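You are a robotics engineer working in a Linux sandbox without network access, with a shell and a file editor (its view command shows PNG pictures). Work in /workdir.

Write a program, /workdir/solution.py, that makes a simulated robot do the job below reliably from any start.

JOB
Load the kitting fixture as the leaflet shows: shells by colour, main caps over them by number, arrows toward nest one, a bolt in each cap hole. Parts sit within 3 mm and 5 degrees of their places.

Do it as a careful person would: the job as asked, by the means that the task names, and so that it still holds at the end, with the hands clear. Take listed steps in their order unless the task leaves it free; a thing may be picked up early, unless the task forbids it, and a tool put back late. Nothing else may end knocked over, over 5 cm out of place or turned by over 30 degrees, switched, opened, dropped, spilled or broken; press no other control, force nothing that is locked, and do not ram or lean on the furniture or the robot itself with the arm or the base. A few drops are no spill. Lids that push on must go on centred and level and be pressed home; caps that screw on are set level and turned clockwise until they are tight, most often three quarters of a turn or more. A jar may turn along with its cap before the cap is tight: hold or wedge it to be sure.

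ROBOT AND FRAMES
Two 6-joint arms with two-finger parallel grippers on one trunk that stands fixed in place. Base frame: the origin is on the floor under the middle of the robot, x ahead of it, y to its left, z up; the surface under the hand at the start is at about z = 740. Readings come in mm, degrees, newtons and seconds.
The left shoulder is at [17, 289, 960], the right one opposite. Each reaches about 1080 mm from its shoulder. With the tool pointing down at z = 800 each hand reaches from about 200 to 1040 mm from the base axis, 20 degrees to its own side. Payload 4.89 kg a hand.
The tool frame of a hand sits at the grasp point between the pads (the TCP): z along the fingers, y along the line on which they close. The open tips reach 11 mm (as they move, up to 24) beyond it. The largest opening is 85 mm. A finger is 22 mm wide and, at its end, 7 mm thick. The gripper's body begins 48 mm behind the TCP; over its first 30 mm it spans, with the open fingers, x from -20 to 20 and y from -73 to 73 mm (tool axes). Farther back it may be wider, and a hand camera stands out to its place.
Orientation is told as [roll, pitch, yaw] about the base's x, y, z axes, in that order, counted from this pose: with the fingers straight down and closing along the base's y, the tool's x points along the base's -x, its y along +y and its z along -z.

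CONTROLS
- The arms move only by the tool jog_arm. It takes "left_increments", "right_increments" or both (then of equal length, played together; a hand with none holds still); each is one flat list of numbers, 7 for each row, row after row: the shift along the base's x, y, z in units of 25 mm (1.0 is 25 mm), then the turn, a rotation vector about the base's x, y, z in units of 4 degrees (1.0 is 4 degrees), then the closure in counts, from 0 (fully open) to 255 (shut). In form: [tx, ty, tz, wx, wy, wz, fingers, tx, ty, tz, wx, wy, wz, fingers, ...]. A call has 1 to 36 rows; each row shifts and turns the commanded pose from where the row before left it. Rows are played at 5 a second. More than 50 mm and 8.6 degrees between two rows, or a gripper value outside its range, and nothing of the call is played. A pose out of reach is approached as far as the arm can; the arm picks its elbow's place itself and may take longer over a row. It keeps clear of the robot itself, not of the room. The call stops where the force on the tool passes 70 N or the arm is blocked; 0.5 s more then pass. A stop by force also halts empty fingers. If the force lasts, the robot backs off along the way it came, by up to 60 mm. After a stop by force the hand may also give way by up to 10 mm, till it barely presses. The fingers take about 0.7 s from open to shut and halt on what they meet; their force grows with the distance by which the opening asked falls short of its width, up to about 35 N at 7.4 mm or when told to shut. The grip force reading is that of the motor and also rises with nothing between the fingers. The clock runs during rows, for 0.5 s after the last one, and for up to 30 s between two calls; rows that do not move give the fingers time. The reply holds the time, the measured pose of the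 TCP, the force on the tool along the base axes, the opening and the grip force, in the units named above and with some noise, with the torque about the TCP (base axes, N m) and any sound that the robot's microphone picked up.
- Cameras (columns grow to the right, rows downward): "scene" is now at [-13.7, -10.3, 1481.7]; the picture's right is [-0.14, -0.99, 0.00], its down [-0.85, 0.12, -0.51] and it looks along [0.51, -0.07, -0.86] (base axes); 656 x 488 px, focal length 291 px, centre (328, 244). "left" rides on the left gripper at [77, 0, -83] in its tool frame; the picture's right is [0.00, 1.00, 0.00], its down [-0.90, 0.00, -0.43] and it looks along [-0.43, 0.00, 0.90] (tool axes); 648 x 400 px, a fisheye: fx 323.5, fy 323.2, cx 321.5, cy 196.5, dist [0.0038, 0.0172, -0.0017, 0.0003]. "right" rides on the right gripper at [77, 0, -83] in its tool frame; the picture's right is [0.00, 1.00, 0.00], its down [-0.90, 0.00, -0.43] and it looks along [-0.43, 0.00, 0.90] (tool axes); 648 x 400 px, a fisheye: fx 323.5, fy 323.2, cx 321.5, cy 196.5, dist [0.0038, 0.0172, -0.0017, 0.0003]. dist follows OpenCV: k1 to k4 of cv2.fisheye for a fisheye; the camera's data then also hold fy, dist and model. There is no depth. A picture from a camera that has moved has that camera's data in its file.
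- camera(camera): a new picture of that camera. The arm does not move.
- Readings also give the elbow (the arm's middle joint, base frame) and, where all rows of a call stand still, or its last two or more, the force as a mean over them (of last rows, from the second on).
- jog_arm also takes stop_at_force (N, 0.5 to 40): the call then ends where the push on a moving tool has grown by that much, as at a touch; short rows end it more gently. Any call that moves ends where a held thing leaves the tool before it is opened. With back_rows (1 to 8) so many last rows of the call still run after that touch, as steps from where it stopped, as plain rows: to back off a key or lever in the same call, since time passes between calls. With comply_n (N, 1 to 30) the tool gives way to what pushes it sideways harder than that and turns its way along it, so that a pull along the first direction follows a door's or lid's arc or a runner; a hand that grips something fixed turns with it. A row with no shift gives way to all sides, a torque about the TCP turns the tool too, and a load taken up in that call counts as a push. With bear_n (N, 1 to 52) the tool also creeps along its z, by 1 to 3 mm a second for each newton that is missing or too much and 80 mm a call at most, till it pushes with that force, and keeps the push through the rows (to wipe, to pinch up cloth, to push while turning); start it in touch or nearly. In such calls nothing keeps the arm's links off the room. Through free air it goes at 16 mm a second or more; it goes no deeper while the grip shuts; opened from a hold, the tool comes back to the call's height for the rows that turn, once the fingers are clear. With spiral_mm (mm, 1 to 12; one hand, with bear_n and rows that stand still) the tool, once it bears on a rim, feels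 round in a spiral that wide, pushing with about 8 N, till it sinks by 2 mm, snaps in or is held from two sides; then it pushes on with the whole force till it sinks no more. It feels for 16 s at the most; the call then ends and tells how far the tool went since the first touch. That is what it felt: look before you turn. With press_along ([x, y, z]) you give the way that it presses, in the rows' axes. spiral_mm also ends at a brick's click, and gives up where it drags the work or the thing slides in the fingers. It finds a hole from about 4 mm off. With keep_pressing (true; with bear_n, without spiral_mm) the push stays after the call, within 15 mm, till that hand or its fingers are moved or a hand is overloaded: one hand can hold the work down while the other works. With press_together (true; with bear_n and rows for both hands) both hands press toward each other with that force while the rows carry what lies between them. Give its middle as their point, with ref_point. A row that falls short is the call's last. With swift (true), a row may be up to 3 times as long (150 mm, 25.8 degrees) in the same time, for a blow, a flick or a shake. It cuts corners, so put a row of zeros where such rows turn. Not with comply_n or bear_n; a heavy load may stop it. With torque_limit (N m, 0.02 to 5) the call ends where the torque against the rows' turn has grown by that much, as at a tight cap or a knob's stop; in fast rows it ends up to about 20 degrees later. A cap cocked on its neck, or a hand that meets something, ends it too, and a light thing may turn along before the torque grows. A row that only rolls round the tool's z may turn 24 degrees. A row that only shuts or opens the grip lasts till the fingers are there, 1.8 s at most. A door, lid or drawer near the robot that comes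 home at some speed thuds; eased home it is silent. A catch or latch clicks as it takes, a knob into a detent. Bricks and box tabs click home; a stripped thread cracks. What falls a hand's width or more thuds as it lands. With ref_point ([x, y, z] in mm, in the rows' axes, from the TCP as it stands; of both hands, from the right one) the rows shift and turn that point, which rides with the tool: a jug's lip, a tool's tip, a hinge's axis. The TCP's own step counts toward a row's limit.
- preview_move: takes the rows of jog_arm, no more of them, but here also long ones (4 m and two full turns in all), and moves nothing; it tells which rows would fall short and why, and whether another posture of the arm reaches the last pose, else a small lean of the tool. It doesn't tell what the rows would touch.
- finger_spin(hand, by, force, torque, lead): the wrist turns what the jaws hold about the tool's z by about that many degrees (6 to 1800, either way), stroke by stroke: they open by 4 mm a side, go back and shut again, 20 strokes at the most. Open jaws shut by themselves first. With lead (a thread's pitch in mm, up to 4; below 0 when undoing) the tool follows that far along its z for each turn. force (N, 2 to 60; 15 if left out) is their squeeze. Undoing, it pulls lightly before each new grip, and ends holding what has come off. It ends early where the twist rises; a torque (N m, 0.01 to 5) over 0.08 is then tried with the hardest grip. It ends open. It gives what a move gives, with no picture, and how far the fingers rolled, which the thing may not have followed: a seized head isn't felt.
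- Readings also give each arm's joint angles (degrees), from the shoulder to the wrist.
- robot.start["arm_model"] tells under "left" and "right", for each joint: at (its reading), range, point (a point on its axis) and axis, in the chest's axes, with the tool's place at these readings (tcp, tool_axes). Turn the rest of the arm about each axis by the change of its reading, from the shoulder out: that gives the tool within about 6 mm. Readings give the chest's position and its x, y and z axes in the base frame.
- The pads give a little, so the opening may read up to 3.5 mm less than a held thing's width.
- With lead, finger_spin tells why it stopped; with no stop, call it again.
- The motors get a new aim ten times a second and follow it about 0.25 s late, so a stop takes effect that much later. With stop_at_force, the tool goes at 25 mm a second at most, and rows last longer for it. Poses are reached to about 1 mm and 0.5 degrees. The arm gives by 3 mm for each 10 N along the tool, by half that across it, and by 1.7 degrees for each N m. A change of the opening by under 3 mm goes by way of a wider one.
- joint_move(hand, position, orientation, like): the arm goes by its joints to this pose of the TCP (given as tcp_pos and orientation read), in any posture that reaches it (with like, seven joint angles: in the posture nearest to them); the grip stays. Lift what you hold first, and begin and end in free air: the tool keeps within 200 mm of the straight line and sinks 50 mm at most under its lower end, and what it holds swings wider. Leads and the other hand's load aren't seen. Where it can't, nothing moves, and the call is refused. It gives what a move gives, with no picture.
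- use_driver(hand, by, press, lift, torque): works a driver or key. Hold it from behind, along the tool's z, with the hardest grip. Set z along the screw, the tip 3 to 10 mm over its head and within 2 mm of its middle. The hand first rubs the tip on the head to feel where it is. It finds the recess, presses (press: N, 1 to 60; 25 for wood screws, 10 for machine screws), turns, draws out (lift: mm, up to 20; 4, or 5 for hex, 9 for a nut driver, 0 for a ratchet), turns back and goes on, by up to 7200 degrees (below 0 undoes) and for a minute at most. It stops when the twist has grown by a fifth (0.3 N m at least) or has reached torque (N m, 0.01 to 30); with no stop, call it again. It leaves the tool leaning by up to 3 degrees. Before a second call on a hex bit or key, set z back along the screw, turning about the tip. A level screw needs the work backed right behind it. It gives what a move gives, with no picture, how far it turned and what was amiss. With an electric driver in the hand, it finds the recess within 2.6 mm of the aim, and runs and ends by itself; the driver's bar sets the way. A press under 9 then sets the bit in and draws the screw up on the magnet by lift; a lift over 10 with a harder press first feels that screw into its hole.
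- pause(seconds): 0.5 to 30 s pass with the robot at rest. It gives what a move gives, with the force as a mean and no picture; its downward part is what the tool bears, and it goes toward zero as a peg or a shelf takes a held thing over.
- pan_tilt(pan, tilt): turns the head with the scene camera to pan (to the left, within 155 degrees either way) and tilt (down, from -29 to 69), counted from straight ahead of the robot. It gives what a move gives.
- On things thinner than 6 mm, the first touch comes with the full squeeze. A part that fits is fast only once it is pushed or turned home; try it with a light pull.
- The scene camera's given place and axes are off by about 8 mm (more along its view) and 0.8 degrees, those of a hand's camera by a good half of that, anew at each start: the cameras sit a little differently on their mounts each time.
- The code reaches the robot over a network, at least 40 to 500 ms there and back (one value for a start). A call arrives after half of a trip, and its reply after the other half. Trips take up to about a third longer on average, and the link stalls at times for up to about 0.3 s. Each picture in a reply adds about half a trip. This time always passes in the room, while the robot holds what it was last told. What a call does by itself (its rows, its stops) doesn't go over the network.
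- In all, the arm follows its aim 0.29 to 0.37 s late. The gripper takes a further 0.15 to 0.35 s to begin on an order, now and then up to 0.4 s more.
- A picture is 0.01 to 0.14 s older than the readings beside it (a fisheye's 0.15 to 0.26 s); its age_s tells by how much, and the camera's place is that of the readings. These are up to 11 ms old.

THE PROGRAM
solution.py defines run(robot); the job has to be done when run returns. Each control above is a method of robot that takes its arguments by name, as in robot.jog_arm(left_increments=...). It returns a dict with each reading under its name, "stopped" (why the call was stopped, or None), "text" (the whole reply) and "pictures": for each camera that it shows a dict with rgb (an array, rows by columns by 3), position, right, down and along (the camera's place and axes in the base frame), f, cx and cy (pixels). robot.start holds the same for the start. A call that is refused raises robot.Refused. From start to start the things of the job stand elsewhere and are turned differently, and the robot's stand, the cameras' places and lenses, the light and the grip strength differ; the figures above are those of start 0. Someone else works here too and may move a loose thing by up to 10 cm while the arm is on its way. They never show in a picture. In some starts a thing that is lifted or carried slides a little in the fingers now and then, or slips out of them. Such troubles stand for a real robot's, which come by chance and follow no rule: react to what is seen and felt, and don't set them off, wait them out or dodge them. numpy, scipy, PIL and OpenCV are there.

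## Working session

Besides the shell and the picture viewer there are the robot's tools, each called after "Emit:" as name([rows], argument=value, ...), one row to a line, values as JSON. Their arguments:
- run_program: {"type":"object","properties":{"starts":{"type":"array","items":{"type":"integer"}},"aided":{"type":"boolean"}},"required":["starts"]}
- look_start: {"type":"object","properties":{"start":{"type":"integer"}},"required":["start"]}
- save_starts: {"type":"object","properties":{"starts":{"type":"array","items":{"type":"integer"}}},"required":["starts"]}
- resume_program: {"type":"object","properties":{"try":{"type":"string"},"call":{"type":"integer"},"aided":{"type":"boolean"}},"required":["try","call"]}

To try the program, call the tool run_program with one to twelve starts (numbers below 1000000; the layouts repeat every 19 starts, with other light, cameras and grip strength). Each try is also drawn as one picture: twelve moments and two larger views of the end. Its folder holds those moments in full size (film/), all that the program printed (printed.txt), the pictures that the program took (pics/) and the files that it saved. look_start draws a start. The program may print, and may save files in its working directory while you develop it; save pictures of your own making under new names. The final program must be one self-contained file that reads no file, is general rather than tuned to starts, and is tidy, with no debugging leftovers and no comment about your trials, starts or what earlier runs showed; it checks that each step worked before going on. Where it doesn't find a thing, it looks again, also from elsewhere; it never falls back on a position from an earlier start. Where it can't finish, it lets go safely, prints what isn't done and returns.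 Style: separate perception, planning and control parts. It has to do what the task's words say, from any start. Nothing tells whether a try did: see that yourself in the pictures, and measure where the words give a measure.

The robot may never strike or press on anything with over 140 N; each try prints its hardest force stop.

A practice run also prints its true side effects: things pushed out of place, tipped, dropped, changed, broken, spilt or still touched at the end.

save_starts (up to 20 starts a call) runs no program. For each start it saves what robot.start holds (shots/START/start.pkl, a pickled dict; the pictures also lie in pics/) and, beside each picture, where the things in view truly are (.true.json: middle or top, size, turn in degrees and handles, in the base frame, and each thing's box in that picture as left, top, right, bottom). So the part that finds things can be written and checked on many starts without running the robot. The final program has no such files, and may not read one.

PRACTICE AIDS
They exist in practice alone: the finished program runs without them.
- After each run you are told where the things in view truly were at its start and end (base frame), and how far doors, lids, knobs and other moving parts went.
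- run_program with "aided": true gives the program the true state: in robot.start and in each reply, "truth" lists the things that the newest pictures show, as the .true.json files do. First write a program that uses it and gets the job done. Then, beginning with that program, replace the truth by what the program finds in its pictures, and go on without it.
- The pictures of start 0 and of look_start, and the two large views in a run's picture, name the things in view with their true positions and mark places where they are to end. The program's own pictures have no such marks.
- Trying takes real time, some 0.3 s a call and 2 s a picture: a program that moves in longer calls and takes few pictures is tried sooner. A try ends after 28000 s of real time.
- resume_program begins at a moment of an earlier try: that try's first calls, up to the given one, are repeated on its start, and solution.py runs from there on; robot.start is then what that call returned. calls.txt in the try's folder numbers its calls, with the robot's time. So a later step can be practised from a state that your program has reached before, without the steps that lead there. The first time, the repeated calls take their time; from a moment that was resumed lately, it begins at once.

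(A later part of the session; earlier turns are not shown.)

```bash
cd /workdir; cat src/p4_planning.py
```

```text
# ======================================================================================
# Planning: reach, grasps, places and paths
# ======================================================================================

FULLY_OPEN = 85
GREATEST_LEAN = 52
CAMERA_IN_TOOL = np.array([77.0, 0.0, -83.0])
CAMERA_SLANT = 25.5


def lean_of(tools):
    return angle_to(tools[..., :3, 2], -Z)


def askew_of(tools):
    """How far from level the fingers close."""
    return np.abs(90 - angle_to(tools[..., :3, 1], Z))


class Arm:
    """Where an arm can go, from the lengths of its links."""

    TOOL, WRIST, SIDEWAYS, SHORTEST, LONGEST, GREATEST_SPIN = 242.0, 100.0, 133.3, 163.0, 808.0, 170.0

    def __init__(self, side, start):
        self.side, self.sign = side, 1 if side == "left" else -1
        self.shoulder = np.add(start["chest position"], start["arm_model"][side]["point"][0])
        self.parked = frame((450, 650 * self.sign, 1010), FINGERS_DOWN)

    def wrist(self, tools):
        """The middle of the wrist, the way along its middle link, and the way from there to the forearm."""
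        middle = tools[..., :3, 3] - self.TOOL * tools[..., :3, 2]
        out = np.maximum(np.linalg.norm((middle - self.shoulder)[..., :2], axis=-1), self.SIDEWAYS)
        bearing = np.radians(heading(middle - self.shoulder)) + self.sign * np.arcsin(self.SIDEWAYS / out)
        sideways = np.stack([-np.sin(bearing), np.cos(bearing), 0 * bearing], -1)
        return middle, unit(np.cross(sideways, tools[..., :3, 2])), self.sign * sideways

    def posture(self, tools):
        """How far the arm is stretched, and the angle of its last joint."""
        middle, link, sideways = self.wrist(tools)
        along, across = tools[..., :3, 2], tools[..., :3, 0]
        stretch = np.linalg.norm(middle + self.WRIST * link + self.SIDEWAYS * sideways - self.shoulder, axis=-1)
        spin = np.arctan2((np.cross(across, link) * along).sum(-1), (link * across).sum(-1))
        outside = np.linalg.norm((middle - self.shoulder)[..., :2], axis=-1) > self.SIDEWAYS + 10
        return stretch * outside, np.degrees(spin)

    def wrist_room(self, tools, terrain):
        """How far the wrist's housings could sink before they touch."""
        middle, link, sideways = self.wrist(tools)
        balls = np.array([middle + back * link + aside * sideways
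                          for back, aside in ((60, 0), (125, 0), (self.WRIST, 70), (self.WRIST, 140))])
        return (balls[..., 2] - terrain.at(balls, 44)).min(0) - 58

    def spans(self, tools):
        """Whether poses are neither too near, nor too far, nor up against the trunk or the other arm's shoulder."""
        stretch, middle = self.posture(tools)[0], self.wrist(tools)[0]
        other = self.shoulder[:2] * (1, -1) + (113, -56 * self.sign)
        clear = np.minimum(*(np.linalg.norm(point[..., :2] - other, axis=-1) for point in (tools[..., :3, 3], middle))) > 220
        clear &= (middle[..., 0] > 185) | (np.abs(middle[..., 1]) > 260)
        return (stretch > self.SHORTEST) & (stretch < self.LONGEST) & clear

    def strain(self, tools, terrain):
        """A cost for poses near the limits of the arm; endless for those beyond."""
        stretch, spin = self.posture(tools)
        cost = np.maximum(stretch - 740, 0) / 30 + np.maximum(190 - stretch, 0) / 15 + np.maximum(np.abs(spin) - 140, 0) / 30
        usable = self.spans(tools) & (np.abs(spin) < self.GREATEST_SPIN - 6) & (lean_of(tools) < GREATEST_LEAN)
        return np.where(usable & (self.wrist_room(tools, terrain) > 8), cost, np.inf)

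    def strain_with_lift(self, tools, terrain):
        return self.strain(tools, terrain) + self.strain(shifted(tools, 70 * Z), terrain)


class Grasps:
    """Ways to hold a shape: the tool's pose in the shape's frame, the width held, and a cost.

    A family of grasps closes along one direction on some points, from all round. Its spots say
    where on the pads a point may lie: how far off their middle and how far from their tips.
    """

    def __init__(self, shape, families):
        rows, body = [], shape.points[shape.probes(400)[0]]
        for closing, width, points, spots in families:
            reach, start = finger_reach(width), Z if closing[1] else Y
            for (point, point_cost), (across, depth, spot_cost), angle, sign in product(
                    points, spots, range(0, 360, 15), (1, -1)):
                along = turn(angle * closing) @ start
                axes = np.array([np.cross(sign * closing, along), sign * closing, along]).T
                tool = frame(point + axes @ (-across, 0, depth - reach), axes)
                x, y, z = apply(inverse(tool), body).T
                in_the_way = (np.abs(x) < 12.5) & (np.abs(np.abs(y) - width / 2 - 19) < 17.5) & (z < reach + 1)
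                if z.min() > -44 and not in_the_way.any():
                    rows.append((tool, width, point_cost + spot_cost))
        self.tools, self.widths, self.costs = (np.array(column) for column in zip(*rows))

    def spun(self, spins):
        """Add the same grasps turned about the shape's z."""
        self.tools = (frame(axes=turn(np.outer(spins, Z)))[:, None] @ self.tools).reshape(-1, 4, 4)
        self.widths, self.costs = np.tile(self.widths, len(spins)), np.tile(self.costs, len(spins))
        return self


@cache
def grasps_of(kind):
    corners = [(7, 4, 3), (-7, 4, 3)]
    if kind is SHELL:
        on_arch = [(25.2 * turn(angle * Y) @ Z, abs(angle) / 15) for angle in (0, 35, -35, 65, -65)]
        sides = (Y, 19, on_arch, [(0, 13, 0), (0, 7, 1.5), *corners])
        feet = (X, 52, [(4 * Z, 6)], [(0, 8, 0), (0, 4, 1), *corners, (0, -4.5, 8)])
        walls = [(radial, 5, [(23.9 * radial, 14)], [(0, 4, 0), (0, -4.5, 4)]) for radial in turn(np.outer((-55, 0, 55), Y)) @ Z]
        return Grasps(shell_shape(RED), [sides, feet, *walls])
    if kind is CAP:
        spots = [(0, 16, 0), (0, 9, 1.5), (5, 6, 4), (-5, 6, 4), (0, -3.5, 8)]
        flanks = (Y, 24, [(40 * Z, 0), *(((x, 0, z), 5) for x, z in ((-42, 26), (-22, 40), (22, 40), (42, 26)))], spots)
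        bosses = (Z, 49, [((x, 0, HOLE_TOP / 2), 6) for x in (-42, 42)], spots)
        return Grasps(cap_shape(), [flanks, bosses, (Z, 35, [(41.5 * Z, 4)], spots)])
    flange = (Y, 18, [(82 * Z, 0)], [(0, 11.5, 0), (0, 5, 6), (4.5, 6.5, 9), (-4.5, 6.5, 9)])
    shank = (Y, 9, [(57 * Z, 3), (44 * Z, 7), (25 * Z, 12)], [(0, 10, 0), (0, 4, 1), (6, 5, 2), (-6, 5, 2)])
    grasps = Grasps(bolt_shape(), [flange, shank]).spun((0, 12, 30, 60, 90, 120, 150, 168))
    seen_end_on = angle_to(pads_of(grasps.tools)[:, :3, 2], -Z) < 30
    grasps.costs += 30 * seen_end_on
    return grasps


class Transfer:
    """A plan to take a part with an arm and to put it down at a pose."""

    def __init__(self, arm, pick, grasp, width, opening):
        self.arm, self.pick, self.grasp, self.width, self.opening = arm, pick, grasp, width, opening

    def aim_at(self, part):
        """Follow the part to where it is now. On a bolt, which is round, the hand keeps its side."""
        if part.kind is BOLT:
            was = self.pick @ inverse(self.grasp)
            self.grasp = frame(axes=part.pose[:3, :3].T @ swing(was[:3, 2], part.pose[:3, 2]) @ was[:3, :3]) @ self.grasp
        self.pick = part.pose @ self.grasp


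class Release:
    """Where a held part is to end, how far over that it is let go, and how wide the fingers open.

    The hand feels its way down from `entry` over that, and may stop short by `slack`.
    """

    def __init__(self, seat, fall, opening, may_fall, entry):
        self.seat, self.fall, self.opening = seat, fall, opening
        self.entry, self.slack = max(entry - fall, 0), may_fall - fall + 3.5

    def tool(self, held, rise=0):
        return shifted(self.seat @ inverse(held), (self.fall + rise) * Z)


class Planner:
    def __init__(self, world, arms):
        self.world, self.arms = world, arms

    # ---- where to look from

    def viewpoint(self, arm, target, wish, marks=None):
        """A free tool pose whose camera looks at a target, as near to the wished view as can be; or None.

        If marks are given, most of them have to be in sight from there.
        """
        terrain, (azimuth, slant, distance) = self.world.terrain(), wish
        for farther, aside, steeper in product((0, 40, 90), (0, 25, -25), (0, 20, -20)):
            axes = turn((azimuth + aside) * Z) @ turn((CAMERA_SLANT - slant + steeper) * Y) @ FINGERS_DOWN
            eye = target - (distance + farther) * axes @ turn(-CAMERA_SLANT * Y) @ Z
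            tool = frame(eye - axes @ CAMERA_IN_TOOL, axes)
            if (arm.strain(tool, terrain) < 2 and terrain.clearance(tool, hand_points(FULLY_OPEN), 10) > 30
                    and (marks is None or terrain.share_in_sight(eye, marks) > 0.6)):
                return tool
        return None

    # ---- how to hold a part and where to put it

    @staticmethod
    def finger_room(tools, widths, terrain, allowed):
        """For each tool pose, the widest useful opening at which the hand is free once it is raised
        by no more than is allowed (0 if there is none), and that rise."""
        openings, rises = np.zeros(len(tools), int), np.zeros(len(tools))
        for width, play in product(np.unique(widths), (20, 10)):
            open_to = int(min(width + play, FULLY_OPEN))
            chosen = np.flatnonzero((widths == width) & (openings == 0))
            room = np.minimum(terrain.clearance(tools[chosen], hand_points(open_to), 2 + play // 10),
                              terrain.clearance(tools[chosen], hand_points(int(width)), -2))
            free = room + allowed >= 1
            openings[chosen[free]], rises[chosen[free]] = open_to, np.maximum(1 - room[free], 0)
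        return openings, rises

    def free_spots(self, part, near):
        """A few places on the bench with room all round, within the reach of both arms."""
        taken = (self.world.terrain(part).heights > BENCH_Z + 1) | (self.world.inland < 20)
        room = np.minimum(cv2.distanceTransform(np.uint8(~taken), cv2.DIST_L2, 3) * Terrain.CELL, 85)[::5, ::5]
        places = Terrain.places()[::5, ::5]
        tools = frame(np.dstack([places, 0 * room + BENCH_Z + 60]), FINGERS_DOWN)
        merit = room - np.linalg.norm(places - near[:2], axis=-1) / 30 - sum(20 * ~arm.spans(tools) for arm in self.arms)
        for used in part.laid_at:
            merit -= 12 * (np.linalg.norm(places - used[:2], axis=-1) < 90)
        spots = []
        while len(spots) < 5 and merit.max() > 0:
            best = np.unravel_index(merit.argmax(), merit.shape)
            if room[best] > part.shape.radius + 5:
                spots.append((*places[best], 0))
            merit[np.linalg.norm(places - places[best], axis=-1) < 110] = -1
        return np.reshape(spots, (-1, 3))

    def can_be_turned(self, part, poses, rests, terrain):
        """For each pose of a part, whether an arm has room for a firm grasp that turns it to one of the rests."""
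        grasps = grasps_of(part.kind)
        useful = (lean_of(frame(axes=rests)[:, None] @ grasps.tools) < GREATEST_LEAN).any(0) & (grasps.costs < 11)
        picks = poses[:, None] @ grasps.tools[useful]
        rows, columns = np.nonzero((lean_of(picks) < GREATEST_LEAN) & (askew_of(picks) < 8))
        picks, widths = picks[rows, columns], grasps.widths[useful][columns]
        easy = np.min([arm.strain_with_lift(picks, terrain) for arm in self.arms], axis=0) < 3
        roomy = self.finger_room(picks[easy], widths[easy], terrain, 0)[0] >= widths[easy] + 20
        return np.isin(np.arange(len(poses)), rows[easy][roomy])

    def destinations(self, part, near, terrain):
        """Sets of poses to bring a part to, the most useful first: its seats, then places from which
        it is easier to seat. Each comes with costs, the fall allowed and the height of entry."""
        kind, world = part.kind, self.world

        def with_spins(poses, costs):
            return (np.array(poses)[:, None] @ kind.spins).reshape(-1, 4, 4), np.repeat(costs, len(kind.spins))

        for seats in [world.ready_seats(part)] + ([world.rack_holes()] if kind is BOLT else []):
            seats = world.vacant(seats, part)
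            if seats:
                yield *with_spins(seats, range(len(seats))), kind.may_fall[0], kind.entry
        spots, yaws = self.free_spots(part, near), turn(np.outer(range(0, 360, 30), Z))
        for better, rests in zip([np.eye(3)[None], *kind.stages], kind.stages):
            poses = resting(part.shape, (yaws[:, None] @ rests).reshape(-1, 3, 3))
            poses = shifted(poses, -apply(poses, part.shape.middle[None])[:, 0] * (1, 1, 0))
            poses = (frame(spots)[:, None] @ poses).reshape(-1, 4, 4)
            handy = np.flatnonzero(self.can_be_turned(part, poses, better, terrain))
            if len(handy):
                yield *with_spins(poses[handy], handy * len(spots) // len(poses)), kind.may_fall[1], 10

    def releases(self, part, destination, holds, terrain):
        """Pairs of a hold and a release at a destination, cheapest first.

        A hold is an arm, the tool's pose now or at the pick, the grasp, its width and a cost.
        """
        seats, seat_costs, may_fall, entry = destination
        costs = np.zeros((len(holds), len(seats)))
        for row, (arm, pick, grasp, _, cost) in zip(costs, holds):
            tools = seats @ grasp
            turned = np.abs(arm.posture(tools)[1] - arm.posture(pick)[1])
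            row[:] = (cost + seat_costs + arm.strain_with_lift(tools, terrain) + turned / 200
                      + (lean_of(tools) / 13) ** 2 + np.abs(heading(-tools[:, :3, 0])) / 100)
        order = np.argsort(costs, axis=None, kind="stable")[:min(np.isfinite(costs).sum(), 4000)]
        for at in range(0, len(order), 50):
            rows, columns = np.unravel_index(order[at:at + 50], costs.shape)
            tools = seats[columns] @ np.array([holds[row][2] for row in rows])
            openings, falls = self.finger_room(tools, np.array([holds[row][3] for row in rows]), terrain, may_fall)
            for i in np.flatnonzero(openings):
                yield rows[i], Release(seats[columns[i]], falls[i], openings[i], may_fall, entry)

    def transfers(self, part, tools_now, busy_arm):
        """For each kind of destination, the ways to get a part there: pairs of a transfer and a release."""
        terrain, grasps = self.world.terrain(part), grasps_of(part.kind)
        picks = part.pose @ grasps.tools
        askew = askew_of(picks)
        chosen = np.flatnonzero((lean_of(picks) < GREATEST_LEAN) & (askew < 50))
        openings = self.finger_room(picks[chosen], grasps.widths[chosen], terrain, 0)[0]
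        holds, plans = [], []
        for arm, (i, opening) in product(self.arms, zip(chosen, openings)):
            pick, width = picks[i], grasps.widths[i]
            cost = grasps.costs[i] + (lean_of(pick) / 16) ** 2 + (askew[i] / 20) ** 2 + 3 * (opening < width + 20)
            cost += arm.strain_with_lift(pick, terrain) + 1.5 * (arm is not busy_arm)
            if opening and np.isfinite(cost):
                cost += abs(arm.posture(pick)[1] - arm.posture(tools_now[arm.side])[1]) / 300
                holds.append((arm, pick, grasps.tools[i], width, cost))
                plans.append(Transfer(arm, pick, grasps.tools[i], width, opening))
        for destination in self.destinations(part, part.pose[:3, 3], terrain):
            yield ((plans[row], release) for row, release in self.releases(part, destination, holds, terrain))

    def releases_of_held(self, part, arm, tool, held, width):
        """For each kind of destination, the ways to put down a part as it is held."""
        terrain, hold = self.world.terrain(part), (arm, tool, inverse(held), width, 0)
        for destination in self.destinations(part, tool[:3, 3], terrain):
            yield (release for _, release in self.releases(part, destination, [hold], terrain))

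    # ---- how to free a part that cannot be gripped where it lies

    def slides(self, part, terrain):
        """Ways in which a part is free to slide, each with the length that gives it the most room, and a cost."""
        lengths, points = np.arange(0, 161, 8), part.shape.solid[::7]
        for way in turn(np.outer(np.arange(0, 360, 22.5), Z)) @ self.world.fixture[:3, 0]:
            poses = shifted(part.pose, np.outer(lengths, way))
            placed, sunk = apply(poses, points), -terrain.clearance(poses, points, -2)
            inland = self.world.from_edge(placed).min(1)
            free = np.logical_and.accumulate((sunk < np.clip(sunk[0], 0, 12) + 2.5) & (inland >= min(inland[0], 40)))
            level = np.minimum(terrain.at(placed).max(1), placed[0, :, 2].min())
            crowded = np.mean([terrain.at(placed, margin) > level[:, None] + 3 for margin in (10, 24)], axis=(0, 2))
            costs = np.where(free & (lengths >= 24), 16 * crowded + lengths / 50, np.inf)
            if np.isfinite(costs.min()):
                yield way, lengths[costs.argmin()], costs.min()

    def pushes(self, part):
        """Ways to push a part with shut fingers, cheapest first: an arm, and the tool's poses at both ends."""
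        others, whole, found = self.world.terrain(part), self.world.terrain(), []
        points = apply(part.pose, part.shape.points)
        aims = [(apply(part.pose, part.shape.middle), 0), (points[points[:, 2] > points[:, 2].max() - 3].mean(0), 1)]
        for (way, length, cost), (aim, aim_cost), yaw, lean in product(
                self.slides(part, others), aims, range(0, 360, 90), (0, 5, 12, 24)):
            axes = turn((heading(way) + yaw) * Z) @ turn(-lean * Y) @ FINGERS_DOWN
            tips = aim * (1, 1, 0) + np.outer(np.arange(-part.shape.radius - 30, length + 20, 4), way)
            line = frame(tips, axes) @ frame(-finger_reach(0) * Z)
            over_others, over_all = (-terrain.clearance(line, hand_points(0), 2) for terrain in (others, whole))
            count = length // 4 + 3
            starts = np.arange(len(line) - count)
            heights = np.maximum(sliding_window_view(over_others, count + 1).max(1), over_all[starts]) + 1.5
            bites = over_all[starts + 3] - heights
            best = bites.argmax()
            ends = shifted(line[[best, best + count]], heights[best] * Z)
            for arm in self.arms if bites[best] > 3 else []:
                found.append((cost + aim_cost + lean / 12 + max(9 - bites[best], 0)
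                              + arm.strain_with_lift(ends, others).sum(), arm, *ends))
        return [push[1:] for push in sorted(found, key=lambda push: push[0]) if np.isfinite(push[0])]

    # ---- how to get there

    def corners(self, arm, start, end, terrain, load_radius):
        """The corners of the cheapest way over the bench. It keeps off tall things, and a load stays
        over the bare bench as long as it can, where a fall would do least harm."""
        places = Terrain.places()[2::5, 2::5]
        heights = terrain.heights.reshape(len(places), 5, -1, 5).max((1, 3)) - BENCH_Z

        def within(radius):
            return cv2.dilate(heights, cv2.getStructuringElement(cv2.MORPH_ELLIPSE, (2 * int(radius / 10) + 1,) * 2))

        def spanned(height):
            return arm.spans(frame(np.dstack([places, 0 * heights + BENCH_Z + height]), FINGERS_DOWN))

        tolls = 1 + 20.0 * (within(100) > 145) + 30.0 * ~spanned(170)
        if load_radius:
            tolls += within(load_radius + 12) / 12 + 3 * (within(170) > 200) + 3 * ~spanned(60)
            tolls += 5 * ramp(self.world.from_edge(places), 110, 30)
        nodes = np.vstack([start[:2], end[:2], places[::5, ::5][(spanned(170) & (self.world.from_edge(places) > 0))[::5, ::5]]])
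        nodes = nodes[np.linalg.norm(nodes - start[:2], axis=1) + np.linalg.norm(nodes - end[:2], axis=1)
                      < np.linalg.norm(start[:2] - end[:2]) + 450].astype(np.float32)
        shares = np.linspace(0.01, 0.99, 40, dtype=np.float32)[:, None]
        rows, columns = Terrain.cells(nodes[:, None, None] * (1 - shares) + nodes[None, :, None] * shares)
        costs = tolls[rows // 5, columns // 5].mean(-1) * np.linalg.norm(nodes[:, None] - nodes, axis=-1) + 40
        following, way = dijkstra(costs, indices=1, return_predecessors=True)[1], [0]
        while way[-1] != 1:
            way.append(following[way[-1]])
        return np.vstack([start[:2], nodes[way[1:-1]], end[:2]])

    def path(self, arm, start, end, gap, load=None, room=30):
        """Tool poses from one pose to another with `room` under the hand and its load; None if the arm
        cannot follow. The load is given as points in the tool frame."""
        terrain, body = self.world.terrain(), hand_points(*gap)
        lowest = BENCH_Z + 150 if load is None else 0
        radius = 0 if load is None else np.ptp(load @ end[:2, :3].T, axis=0).max() / 2
        body = body if load is None else np.vstack([body, load])
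        corners = self.corners(arm, start[:3, 3], end[:3, 3], terrain, radius)
        marks = np.r_[0, np.cumsum(np.linalg.norm(np.diff(corners, axis=0), axis=1) + 1e-3)]
        leans = [turn_of(swing(-Z, pose[:3, 2])) for pose in (start, end)]
        yaws = [heading(-(turn(-lean) @ pose[:3, 0])) for lean, pose in zip(leans, (start, end))]
        short = wrapped(yaws[1] - yaws[0])
        for yaw in (short, short - 360 * np.sign(short)):
            count = int(max(marks[-1] / 8, (abs(yaw) + np.linalg.norm(leans[1] - leans[0])) / 3)) + 2
            along = np.linspace(0, marks[-1], count)
            share = ramp(along, 0, max(marks[-1] - 120, 0.6 * marks[-1]))[:, None]
            axes = turn(leans[0] + share * (leans[1] - leans[0])) @ turn((yaws[0] + share * yaw) * Z) @ FINGERS_DOWN
            poses = frame(np.c_[np.interp(along, marks, corners[:, 0]), np.interp(along, marks, corners[:, 1]), 0 * along], axes)
            heights = room - np.minimum(terrain.clearance(poses, body, 8), arm.wrist_room(poses, terrain))
            heights = np.maximum(heights, min(lowest, max(start[2, 3], end[2, 3])))
            heights[[0, -1]] = np.maximum(heights[[0, -1]], (start[2, 3], end[2, 3]))
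            for _ in range(12):
                heights += 15 * (arm.posture(shifted(poses, np.outer(heights, Z)))[0] < arm.SHORTEST)
            slack = np.maximum(np.abs(along[:, None] - along) - 20, 0)
            poses = shifted(poses, np.outer((heights - 0.8 * slack).max(1), Z))
            stretch, spin = arm.posture(poses)
            if np.abs(spin).max() < arm.GREATEST_SPIN + 3 and stretch.min() > arm.SHORTEST - 5 and stretch.max() < arm.LONGEST + 5:
                return [*poses, end]
        return None
```

```bash
cd /workdir; cat src/p3_recognition.py; cat src/p5_control.py
```

```text
# ======================================================================================
# Perception: finding the things
# ======================================================================================


class Sighting:
    """A pose found for a shape. It covers `area` pixels; the other measures are shares: of the shape
    that is `shown`, of its pixels that suit its looks, of those that nothing else explains, and of
    its edges that the pictures bear out."""

    def __init__(self, views, shape, pose):
        gain, suited, self.area, whole = evidence(views, shape, pose[None], 1500)[:, 0]
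        self.shown = self.area / (whole + 1)
        self.pose, self.suits, self.adds = pose, suited / (self.area + 1), gain / (self.area + 1)
        edges = [edges_of(view, shape, pose, 3) for view in views]
        met = sum(e.weights @ ramp(np.abs(e.errors(pose)), 2, 1) for e in edges)
        self.traced = met / (1 + sum(e.lengths.sum() for e in edges))

    @property
    def merit(self):
        return self.area * (self.adds + 0.5 * (self.traced - 0.4))

    @property
    def is_likely(self):
        return self.area > 100 and self.suits > min(0.6, 0.82 - self.traced / 2)

    @property
    def stands_out(self):
        return self.is_likely and self.adds > 0

    @property
    def is_good(self):
        return self.is_likely and self.adds > -0.15 and self.traced + 0.25 * self.adds > 0.44


def prepare(views, world, without=None):
    for view in views:
        view.expect(world.things(without), world)


def find_standing(views, shape, xs, ys, yaws):
    """The best place on a grid for a thing that stands upright on the bench."""
    x, y, yaw = (grid.ravel() for grid in np.meshgrid(xs, ys, yaws))
    guesses = frame(np.c_[x, y, np.full(len(x), BENCH_Z)], turn(np.outer(yaw, Z)))
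    return Sighting(views, shape, climb(views, shape, guesses, np.array([14, 14, 0, 0, 0, 6]), rounds=16)[0])


def find_station(view, world):
    """Put the fixture, the bolt rack and the leaflet of the head's picture in the world; False if one is not seen."""
    fixture = fixture_shape([TINTED] * 5)
    found = find_standing([view], fixture, range(300, 850, 20), range(-350, 351, 16), range(-30, 31, 10))
    world.fixed = {"fixture": (fixture, found.pose, None)}
    x, y = found.pose[:2, 3]
    searches = [("rack", rack_shape(), None, (-250, 200), 600, range(-90, 90, 15)),
                ("leaflet", leaflet_shape(), ANY, (90, 300), 250, range(-30, 31, 10))]
    for name, shape, look, (near, far), aside, yaws in searches:
        if found.stands_out:
            prepare([view], world)
            found = find_standing([view], shape, x + np.arange(near, far, 20), y + np.arange(-aside, aside, 20), yaws)
            world.fixed[name] = (shape, refine([view], shape, found.pose, np.array([15, 15, 0, 0, 0, 5])), look)
    return found.stands_out


def refine_fixed(views, world, name):
    """Improve the pose of the rack or the leaflet from the hands' pictures."""
    shape, pose, look = world.fixed.pop(name)
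    prepare(views, world)
    spread = np.array([10, 10, 0, 0, 0, 2])
    pose = refine(views, shape, climb(views, shape, pose[None], spread, rounds=14)[0], spread)
    world.fixed[name] = (shape, pose, look)


def find_bench(views, world):
    """The corners of the bench's outline, from where its colour shows."""
    places = Terrain.places()[::4, ::4]
    points = np.concatenate([places, np.full(places.shape[:2] + (1,), BENCH_Z)], -1)
    green = np.zeros(places.shape[:2], np.uint8)
    for view in views:
        cells, inside = view.cells(view.project(points))
        green |= inside & (view.suits[BENCH].take(cells) > 0.6)
    green = cv2.morphologyEx(green, cv2.MORPH_OPEN, np.ones((5, 5), np.uint8))
    _, regions, measures, _ = cv2.connectedComponentsWithStats(cv2.dilate(green, np.ones((5, 5), np.uint8)))
    seen = places[(green > 0) & (regions == 1 + measures[1:, cv2.CC_STAT_AREA].argmax())]
    local = (seen - world.fixture[:2, 3]) @ world.fixture[:2, :2]
    (near, right), (far, left) = np.percentile(local, (0.3, 99.7), axis=0)
    return rectangle(near - 4, far + 4, right - 4, left + 4) @ world.fixture[:2, :2].T + world.fixture[:2, 3]


def calibrate(views, world):
    """Fit the fixture's pose and the cameras' mounts together to the colour patches.

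    Returns the pose, and the share of the patches' edges that it fits within a pixel.
    """
    shape, pose, _ = world.fixed["fixture"]
    patches, cameras = patches_shape([TINTED] * 5), list(dict.fromkeys(view.camera for view in views))
    edges = []
    for view in views:
        view.expect([], world)
        view.explained[:] = 0.5
        seen = climb([view], shape, pose[None], np.array([12, 12, 4, 0, 0, 1.5]), rounds=14)[0]
        view.expect([(shape, seen, None)], world)
        edges.append(edges_of(view, patches, refine([view], patches, seen, np.array([5, 5, 5, 1, 1, 1])), 2))

    def adopt(values):
        for camera, own in zip(cameras, values[3:].reshape(-1, 9)):
            camera.mount, camera.shift = own[:6], own[6:]
        return pose @ frame((*values[:2], 0), turn(values[2] * Z))

    def errors_of(values):
        fixture = adopt(values)
        return np.concatenate([e.errors(fixture) for e in edges])

    spread = np.r_[30, 30, 5, np.tile(np.repeat([5, 0.6, 0.6], 3), len(cameras))]
    values = np.zeros(len(spread))
    for tolerance in (40, 8, 2.5, 1):
        values = fit_edges(errors_of, values, spread, np.concatenate([e.weights for e in edges]), tolerance)
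        if tolerance < 8:
            for view in views:
                view.expect([(shape, adopt(values), None)], world)
            edges = [edges_of(view, patches, adopt(values), 2) for view in views]
    return adopt(values), np.mean(np.abs(errors_of(values)) < 1)


def fields(views, pose, half_sizes, step):
    """Each good view of a flat field in the x-y plane of a pose, with the pixels that it covers."""
    xs, ys = (np.arange(-half, half + 0.01, step) for half in half_sizes)
    corners = apply(pose, np.c_[rectangle(xs[0], xs[-1], ys[0], ys[-1]), np.zeros(4)])
    for view in views:
        if unit(view.pose[:3, 3] - pose[:3, 3]) @ pose[:3, 2] > 0.45 and view.shows(corners).all():
            yield view, view.patch(pose, xs, ys), cv2.contourArea(view.project(corners).astype(np.float32))


def balance_on_labels(views, fixture):
    """Set each camera's white by the fixture's number labels."""
    for camera in {view.camera for view in views}:
        own = [view for view in views if view.camera is camera]
        whites = [np.percentile(patch, 70, axis=(0, 1)) for place in LABEL_PLACES
                  for _, patch, _ in fields(own, fixture @ frame(place), (9, 11), 1)]
        cast = np.median(whites, axis=0)
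        camera.white = camera.white * cast / cast.mean()
        for view in own:
            view.balance()


def read_colours(views, fixture):
    """The colour of each nest's patch; None for one that is not clear."""
    colours = []
    for place in PATCH_PLACES:
        point = apply(fixture, place)
        votes = [view.suits[:TINTED].reshape(TINTED, -1)[:, view.cells(view.project(point))[0]]
                 for view in views if view.shows(point)]
        share = np.mean(votes, axis=0) if votes else np.zeros(TINTED)
        colours.append(int(share.argmax()) if share.max() > 0.5 else None)
    return colours


def glyph(patch):
    """A label's digit at a standard place and size, as a vector of length one."""
    light = patch.mean(2)
    paper, dark = np.percentile(light, (75, 4))
    ink = np.clip((paper - light) / (paper - dark + 0.02) - 0.25, 0, 0.75)
    moments = cv2.moments(ink)
    mass = moments["m00"] + 1e-6
    scale = np.sqrt(moments["mu02"] / mass) / 6 + 1e-3
    warp = np.array([[scale, 0, moments["m10"] / mass - 12 * scale], [0, scale, moments["m01"] / mass - 14 * scale]])
    digit = cv2.warpAffine(ink, warp, (25, 29), flags=cv2.INTER_LINEAR | cv2.WARP_INVERSE_MAP)
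    digit = cv2.GaussianBlur(digit, (0, 0), 1.0).ravel()
    return unit(digit - digit.mean())


def read_digits(views, fixture):
    """The nests' numbers as the fixture's labels show them, to compare the caps' numbers with."""
    found = [list(fields(views, fixture @ frame(place), (9.5, 10), 0.4)) for place in LABEL_PLACES]
    return np.array([unit(sum(glyph(patch) * area for _, patch, area in seen)) for seen in found])


def read_cap(views, world, pose):
    """A cap's pose with the arrow the right way round, and how well each number fits its labels.

    Both ways round fit the body alike. Labels that no view shows give no score.
    """
    xs, ys = np.meshgrid(np.arange(-9, 9.1, 0.5), np.arange(-10, 10.1, 0.5), indexing="ij")
    outline = CAP_ARROW.astype(np.float32)
    arrow = np.array([cv2.pointPolygonTest(outline, point, False) > 0 for point in zip(xs.ravel(), ys.ravel())])
    pointing = unit(arrow * 1.0 - arrow[::-1])
    seen = fields(views, pose @ frame(CROWN_TOP * Z), (9, 10), 0.5)
    if sum(area * ramp(colour_measures(patch)[2], 0.1, 0.3).ravel() @ pointing for _, patch, area in seen) < 0:
        pose = pose @ frame(axes=turn(180 * Z))
    scores, total = np.zeros(5), 0
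    for label in CAP_LABELS:
        for _, patch, area in fields(views, pose @ label, (5.4, 5.6), 0.25):
            if area > 120:
                scores, total = scores + area * (world.digits @ glyph(patch)), total + area
    return pose, scores / max(total, 1)


def resting(shape, axes, level=BENCH_Z):
    """Poses with given axes whose lowest point lies at a level, above the origin."""
    lowest = (axes[..., 2, :] @ shape.corners.T).min(-1)
    return frame(np.multiply.outer(level - lowest, Z), axes)


def settled(part, pose):
    """A pose that is nearly one of lying flat on the bench, made exactly so. A bolt, which is the
    same all round, gets the spin that puts its y level."""
    if part.kind is BOLT:
        axis = pose[:3, 2]
        level = unit(np.cross(Z, axis)) if angle_to(axis, Z) > 8 else swing(Z, axis) @ Y
        return frame(pose[:3, 3], np.array([np.cross(level, axis), level, axis]).T)
    for rest in part.kind.rests:
        up = pose[:3, :3] @ rest[2]
        flat = resting(part.shape, swing(up, Z) @ pose[:3, :3])
        shift = apply(pose, part.shape.middle) - apply(flat, part.shape.middle)
        if angle_to(up, Z) < 5 and abs(shift[2]) < 3:
            return shifted(flat, shift * (1, 1, 0))
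    return pose


def guesses_from(views, part, rng, count, anyhow):
    """Poses that put some point of a part on a pixel of its look that nothing known explains.

    It stands upright on the bench, or with `anyhow` lies in any way on anything.
    """
    shape, guesses = part.shape, []
    look = {SHELL: part.label, CAP: GREY, BOLT: BLACK}[part.kind]
    for view in views:
        odd = np.float32(view.suits[look] - view.explained)
        if anyhow and part.kind is SHELL:
            odd = np.maximum(odd, 0.6 * (view.suits[METAL] - view.explained))
        rows, columns = np.nonzero(cv2.erode(odd, np.ones((2, 2), np.uint8)) > 0.25)
        if len(rows):
            chosen = rng.choice(len(rows), count, p=odd[rows, columns] ** 3 / np.sum(odd[rows, columns] ** 3))
            rests = part.kind.rests[rng.integers(len(part.kind.rests), size=count) * anyhow]
            tipped = anyhow & (rng.random(count) < 0.6)
            axes = turn(np.outer(rng.uniform(0, 360, count), Z)) @ rests
            axes = turn(rng.normal(size=(count, 3)) * 25 * tipped[:, None]) @ axes
            level = BENCH_Z + anyhow * rng.choice([0, 0, PLATE_TOP, NEST_FLOOR, RACK_TOP, 60], count)
            poses = resting(shape, axes, level)
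            own = shape.points if anyhow else shape.points[shape.looks == look]
            points = np.einsum("nij,nj->ni", axes, own[rng.integers(len(own), size=count)]) + poses[:, :3, 3]
            hits = view.at_height(view.camera.rays[rows[chosen], columns[chosen]], points[:, 2])
            guesses.append(shifted(poses, hits - points))
    return np.concatenate(guesses) if guesses else np.zeros((0, 4, 4))


def find_upright(views, world, part):
    """The likeliest place of a part that stands upright on the bench, or None."""
    prepare(views, world, part)
    guesses = guesses_from(views, part, np.random.default_rng(0), 1500, False)
    guesses = guesses[(world.from_edge(guesses[:, :3, 3]) > 0) & (world.ground.at(guesses[:, :3, 3]) < BENCH_Z + 1)]
    if not len(guesses):
        return None
    spread = np.array([5, 5, 0, 0, 0, 12])
    found = [Sighting(views, part.shape, pose) for pose in climb(views, part.shape, guesses, spread)]
    best = max(found, key=lambda sighting: sighting.stands_out * sighting.merit)
    best = Sighting(views, part.shape, refine(views, part.shape, best.pose, spread))
    return best if best.is_good else None


def find_fallen(views, world, part, near, within, hints=()):
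    """The likeliest pose of a part that lies anyhow within a distance of a point, or None.

    The hints are poses that are worth a closer look.
    """
    prepare(views, world, part)
    shape, terrain = part.shape, world.terrain(part)
    points = shape.points[shape.probes(120)[0]]

    def plausibility(poses):
        placed = apply(poses, points)
        sunk = ramp(terrain.at(placed, -2) - placed[..., 2], 2, 8).mean(1)
        afloat = np.maximum((placed[..., 2] - terrain.at(placed, 4)).min(1) - 3, 0)
        return np.exp(-6 * sunk) / (1 + (afloat / 6) ** 2)

    guesses = guesses_from(views, part, np.random.default_rng(len(views)), 12000, True)
    middles = apply(guesses, shape.middle[None])[:, 0]
    guesses = guesses[(np.linalg.norm((middles - near)[:, :2], axis=1) < within) & (world.from_edge(middles) > 0)]
    guesses = guesses[np.argsort(-plausibility(guesses), kind="stable")[:12000]]
    poses = np.zeros((0, 4, 4))
    if len(guesses):
        poses = climb(views, shape, guesses, np.array([6, 6, 5, 12, 12, 12]), None, 40, 14, 1.5, plausibility)
        poses = climb(views, shape, np.array([*poses, *hints]), np.array([3, 3, 3, 12, 12, 12]), None, 4, 10, 1.5, plausibility)
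    found = [Sighting(views, shape, refine(views, shape, pose, np.array([2, 2, 2, 4, 4, 4]))) for pose in poses]
    for seat in world.vacant(world.seats(part) + world.rack_holes() * (part.kind is BOLT), part):
        if views and np.linalg.norm((seat[:3, 3] - near)[:2]) < within:
            found.append(Sighting(views, shape, refine(views, shape, seat, np.array([1, 1, 0.3, 1, 1, 1]))))
    found = [sighting for sighting in found if sighting.is_good]
    return max(found, key=lambda sighting: sighting.merit, default=None)


def track(views, world, part, pose, spread):
    """Find a part again near a pose."""
    prepare(views, world, part)
    spread = np.asarray(spread, float)
    near = climb(views, part.shape, pose[None], spread, rounds=7)[0]
    return Sighting(views, part.shape, refine(views, part.shape, near, spread, expected=pose))


def pads_of(tool):
    """A pose between the pads, with its z along the line of sight of the hand's camera."""
    return tool @ frame(16 * Z, turn(-38 * Y))


def fit_in_hand(view, part, tool, pose):
    """Fit a held part's pose as far as the pads leave it free to move."""
    return refine([view], part.shape, pose, part.kind.play, pads_of(tool))


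def find_in_hand(view, world, part, tool, held):
    """How a part sits between the fingers, as a sighting in the base frame.

    One picture tells little of its distance, so that is kept unless the part has clearly slid.
    """
    prepare([view], world, part)
    shape, play, pads = part.shape, part.kind.play * (part.kind.play > 1), pads_of(tool)
    steady = Sighting([view], shape, refine([view], shape, tool @ held, part.kind.play * (1, 1, 0, 1, 1, 1), pads))
    slides = np.random.default_rng(0).normal(size=(12000, 6)) * 1.7 * play
    slides[::2, :3] += 9 * -Z @ pads[:3, :3] * (1, 0, 1)
    starts = climb([view], shape, varied(shape, tool @ held, slides, pads), play / 2, pads, 20, 12, by_edges=1.5)

    def merit(sighting):
        return sighting.adds * sighting.area / (steady.area + 1) + 0.5 * sighting.traced

    slid = [Sighting([view], shape, fit_in_hand(view, part, tool, start)) for start in starts]
    return max([steady, *(sighting for sighting in slid if sighting.traced > steady.traced + 0.15)], key=merit)
# ======================================================================================
# Control: moving the arms and taking pictures
# ======================================================================================


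class Setback(Exception):
    """A step did not work; it can be tried again."""


class Blocked(Setback):
    """A part does not go into its place."""


class GiveUp(Exception):
    """The job cannot be finished."""


def in_steps(start, poses, step, degrees=8.0):
    """The fewest poses that follow a path closely and lie no farther apart than one row may."""
    dense = [start]
    for pose in poses:
        first = dense[-1]
        change = np.r_[pose[:3, 3] - first[:3, 3], turn_of(pose[:3, :3] @ first[:3, :3].T)]
        count = int(max(np.linalg.norm(change[:3]) / step, np.linalg.norm(change[3:]) / degrees)) + 1
        dense += [frame(first[:3, 3] + change[:3] * k / count, turn(change[3:] * k / count) @ first[:3, :3])
                  for k in range(1, count + 1)]
    kept = [0]
    for i in range(2, len(dense)):
        distance, angle = apart(dense[kept[-1]], dense[i])
        passed = np.array([pose[:3, 3] for pose in dense[kept[-1]:i + 1]]) - dense[kept[-1]][:3, 3]
        if distance > step or angle > degrees or np.linalg.norm(np.cross(passed, unit(passed[-1])), axis=1).max() > 2:
            kept.append(i - 1)
    return [dense[i] for i in kept[1:]] + [dense[-1]]


def rows_for(start, poses, closure):
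    rows = []
    for before, pose in zip([start, *poses], poses):
        rows.append([*(pose[:3, 3] - before[:3, 3]) / 25, *turn_of(pose[:3, :3] @ before[:3, :3].T) / 4, closure])
    return rows


class Rig:
    """The robot, with its latest readings."""

    def __init__(self, robot):
        self.robot, self.readings = robot, robot.start
        self.cameras = {name: Camera() for name in ("left", "right", "scene")}
        self.hands = {side: Hand(self, Arm(side, robot.start)) for side in ("left", "right")}

    def picture(self, name):
        picture = self.robot.camera(camera=name)["pictures"][name]
        grippers = [(gripper_shape(3 * round(hand.gap / 3)), hand.tool, None) for hand in self.hands.values()]
        return View(picture, self.cameras[name], grippers)

    def turn_head(self, pan, tilt):
        self.readings = self.robot.pan_tilt(pan=float(pan), tilt=float(tilt))


class Hand:
    """One arm with its gripper. Every move is counted from the measured pose, so errors do not add up."""

    def __init__(self, rig, arm):
        self.rig, self.arm, self.side = rig, arm, arm.side
        self.opening, self.held_width = FULLY_OPEN, None

    @property
    def tool(self):
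        angles = self.rig.readings[f"{self.side}_orientation"]
        axes = Rotation.from_euler("xyz", angles, degrees=True).as_matrix() @ FINGERS_DOWN
        return frame(self.rig.readings[f"{self.side}_tcp_pos"] + self.rig.cameras[self.side].shift, axes)

    @property
    def gap(self):
        return self.rig.readings[f"{self.side}_finger_gap"]

    @property
    def closure(self):
        return (FULLY_OPEN - self.opening) * 3

    def increments(self, rows):
        return {f"{self.side}_increments": [float(value) for row in rows for value in row]}

    def play(self, rows, **options):
        """Play rows; True if they ended at the touch that was asked for."""
        for at in range(0, len(rows), 36):
            reply = self.rig.readings = self.rig.robot.jog_arm(**self.increments(rows[at:at + 36]), **options)
            stopped = reply["stopped"] or ""
            if self.held_width and ("left the tool" in stopped or self.gap < max(self.held_width - 7, 1.2)):
                self.held_width = None
                raise Setback("it slipped out of the fingers")
            if stopped and options:
                return True
            if stopped or any("out of reach" in key for key in reply):
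                raise Setback(f"the {self.side} arm stopped: {stopped or 'out of reach'}")
        return False

    def rest(self, count):
        return [[0] * 6 + [self.closure]] * count

    def follow(self, poses, step=45, **options):
        """Move along poses, waiting at sharp corners so that they are not cut."""
        rows = []
        for row in rows_for(self.tool, in_steps(self.tool, poses, step), self.closure):
            last, this = np.array((rows or [row])[-1][:3]), np.array(row[:3])
            if min(np.linalg.norm(last), np.linalg.norm(this)) > 0.1 and angle_to(unit(last), unit(this)) > 65:
                rows += self.rest(1)
            rows.append(row)
        return self.play(rows + self.rest(2), **options)

    def can_follow(self, poses):
        """Ask the robot whether it could go along poses."""
        for step in (60, 100, 160, 400):
            chosen = np.flatnonzero(np.diff(np.cumsum([max(distance, 2.5 * angle) for distance, angle in map(
                apart, [self.tool, *poses], poses)]) // step, append=np.inf))
            if len(chosen) <= 36:
                break
        try:
            reply = self.rig.robot.preview_move(**self.increments(rows_for(self.tool, [poses[i] for i in chosen], self.closure)))
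        except self.rig.robot.Refused:
            return False
        return "fall short" not in reply["text"]

    def settle_at(self, pose, tolerance=0.5):
        """Go to a pose nearby and correct until the hand is there."""
        for _ in range(4):
            error = self.tool[:3, 3] - pose[:3, 3]
            if np.linalg.norm(error * (1, 1, 0.3)) < tolerance and apart(self.tool, pose)[1] < tolerance:
                break
            self.follow([pose], 25)

    def feel_to(self, pose, force):
        """Go slowly to a pose, or until something is touched; how far short the hand ends."""
        self.follow([pose], 5, stop_at_force=force)
        return np.linalg.norm(self.tool[:3, 3] - pose[:3, 3])

    def feel_for_hole(self, direction):
        self.play(self.rest(2), bear_n=6, spiral_mm=4, press_along=[float(value) for value in direction])

    def set_fingers(self, opening):
        self.opening, self.held_width = opening, None
        self.play(self.rest(5))

    def close_on(self, width):
        """Shut the fingers; True if they hold something of about this width."""
        self.set_fingers(0)
        self.held_width = width if max(width - 6, 1.2) < self.gap < width + 6 else None
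        return self.held_width is not None
```

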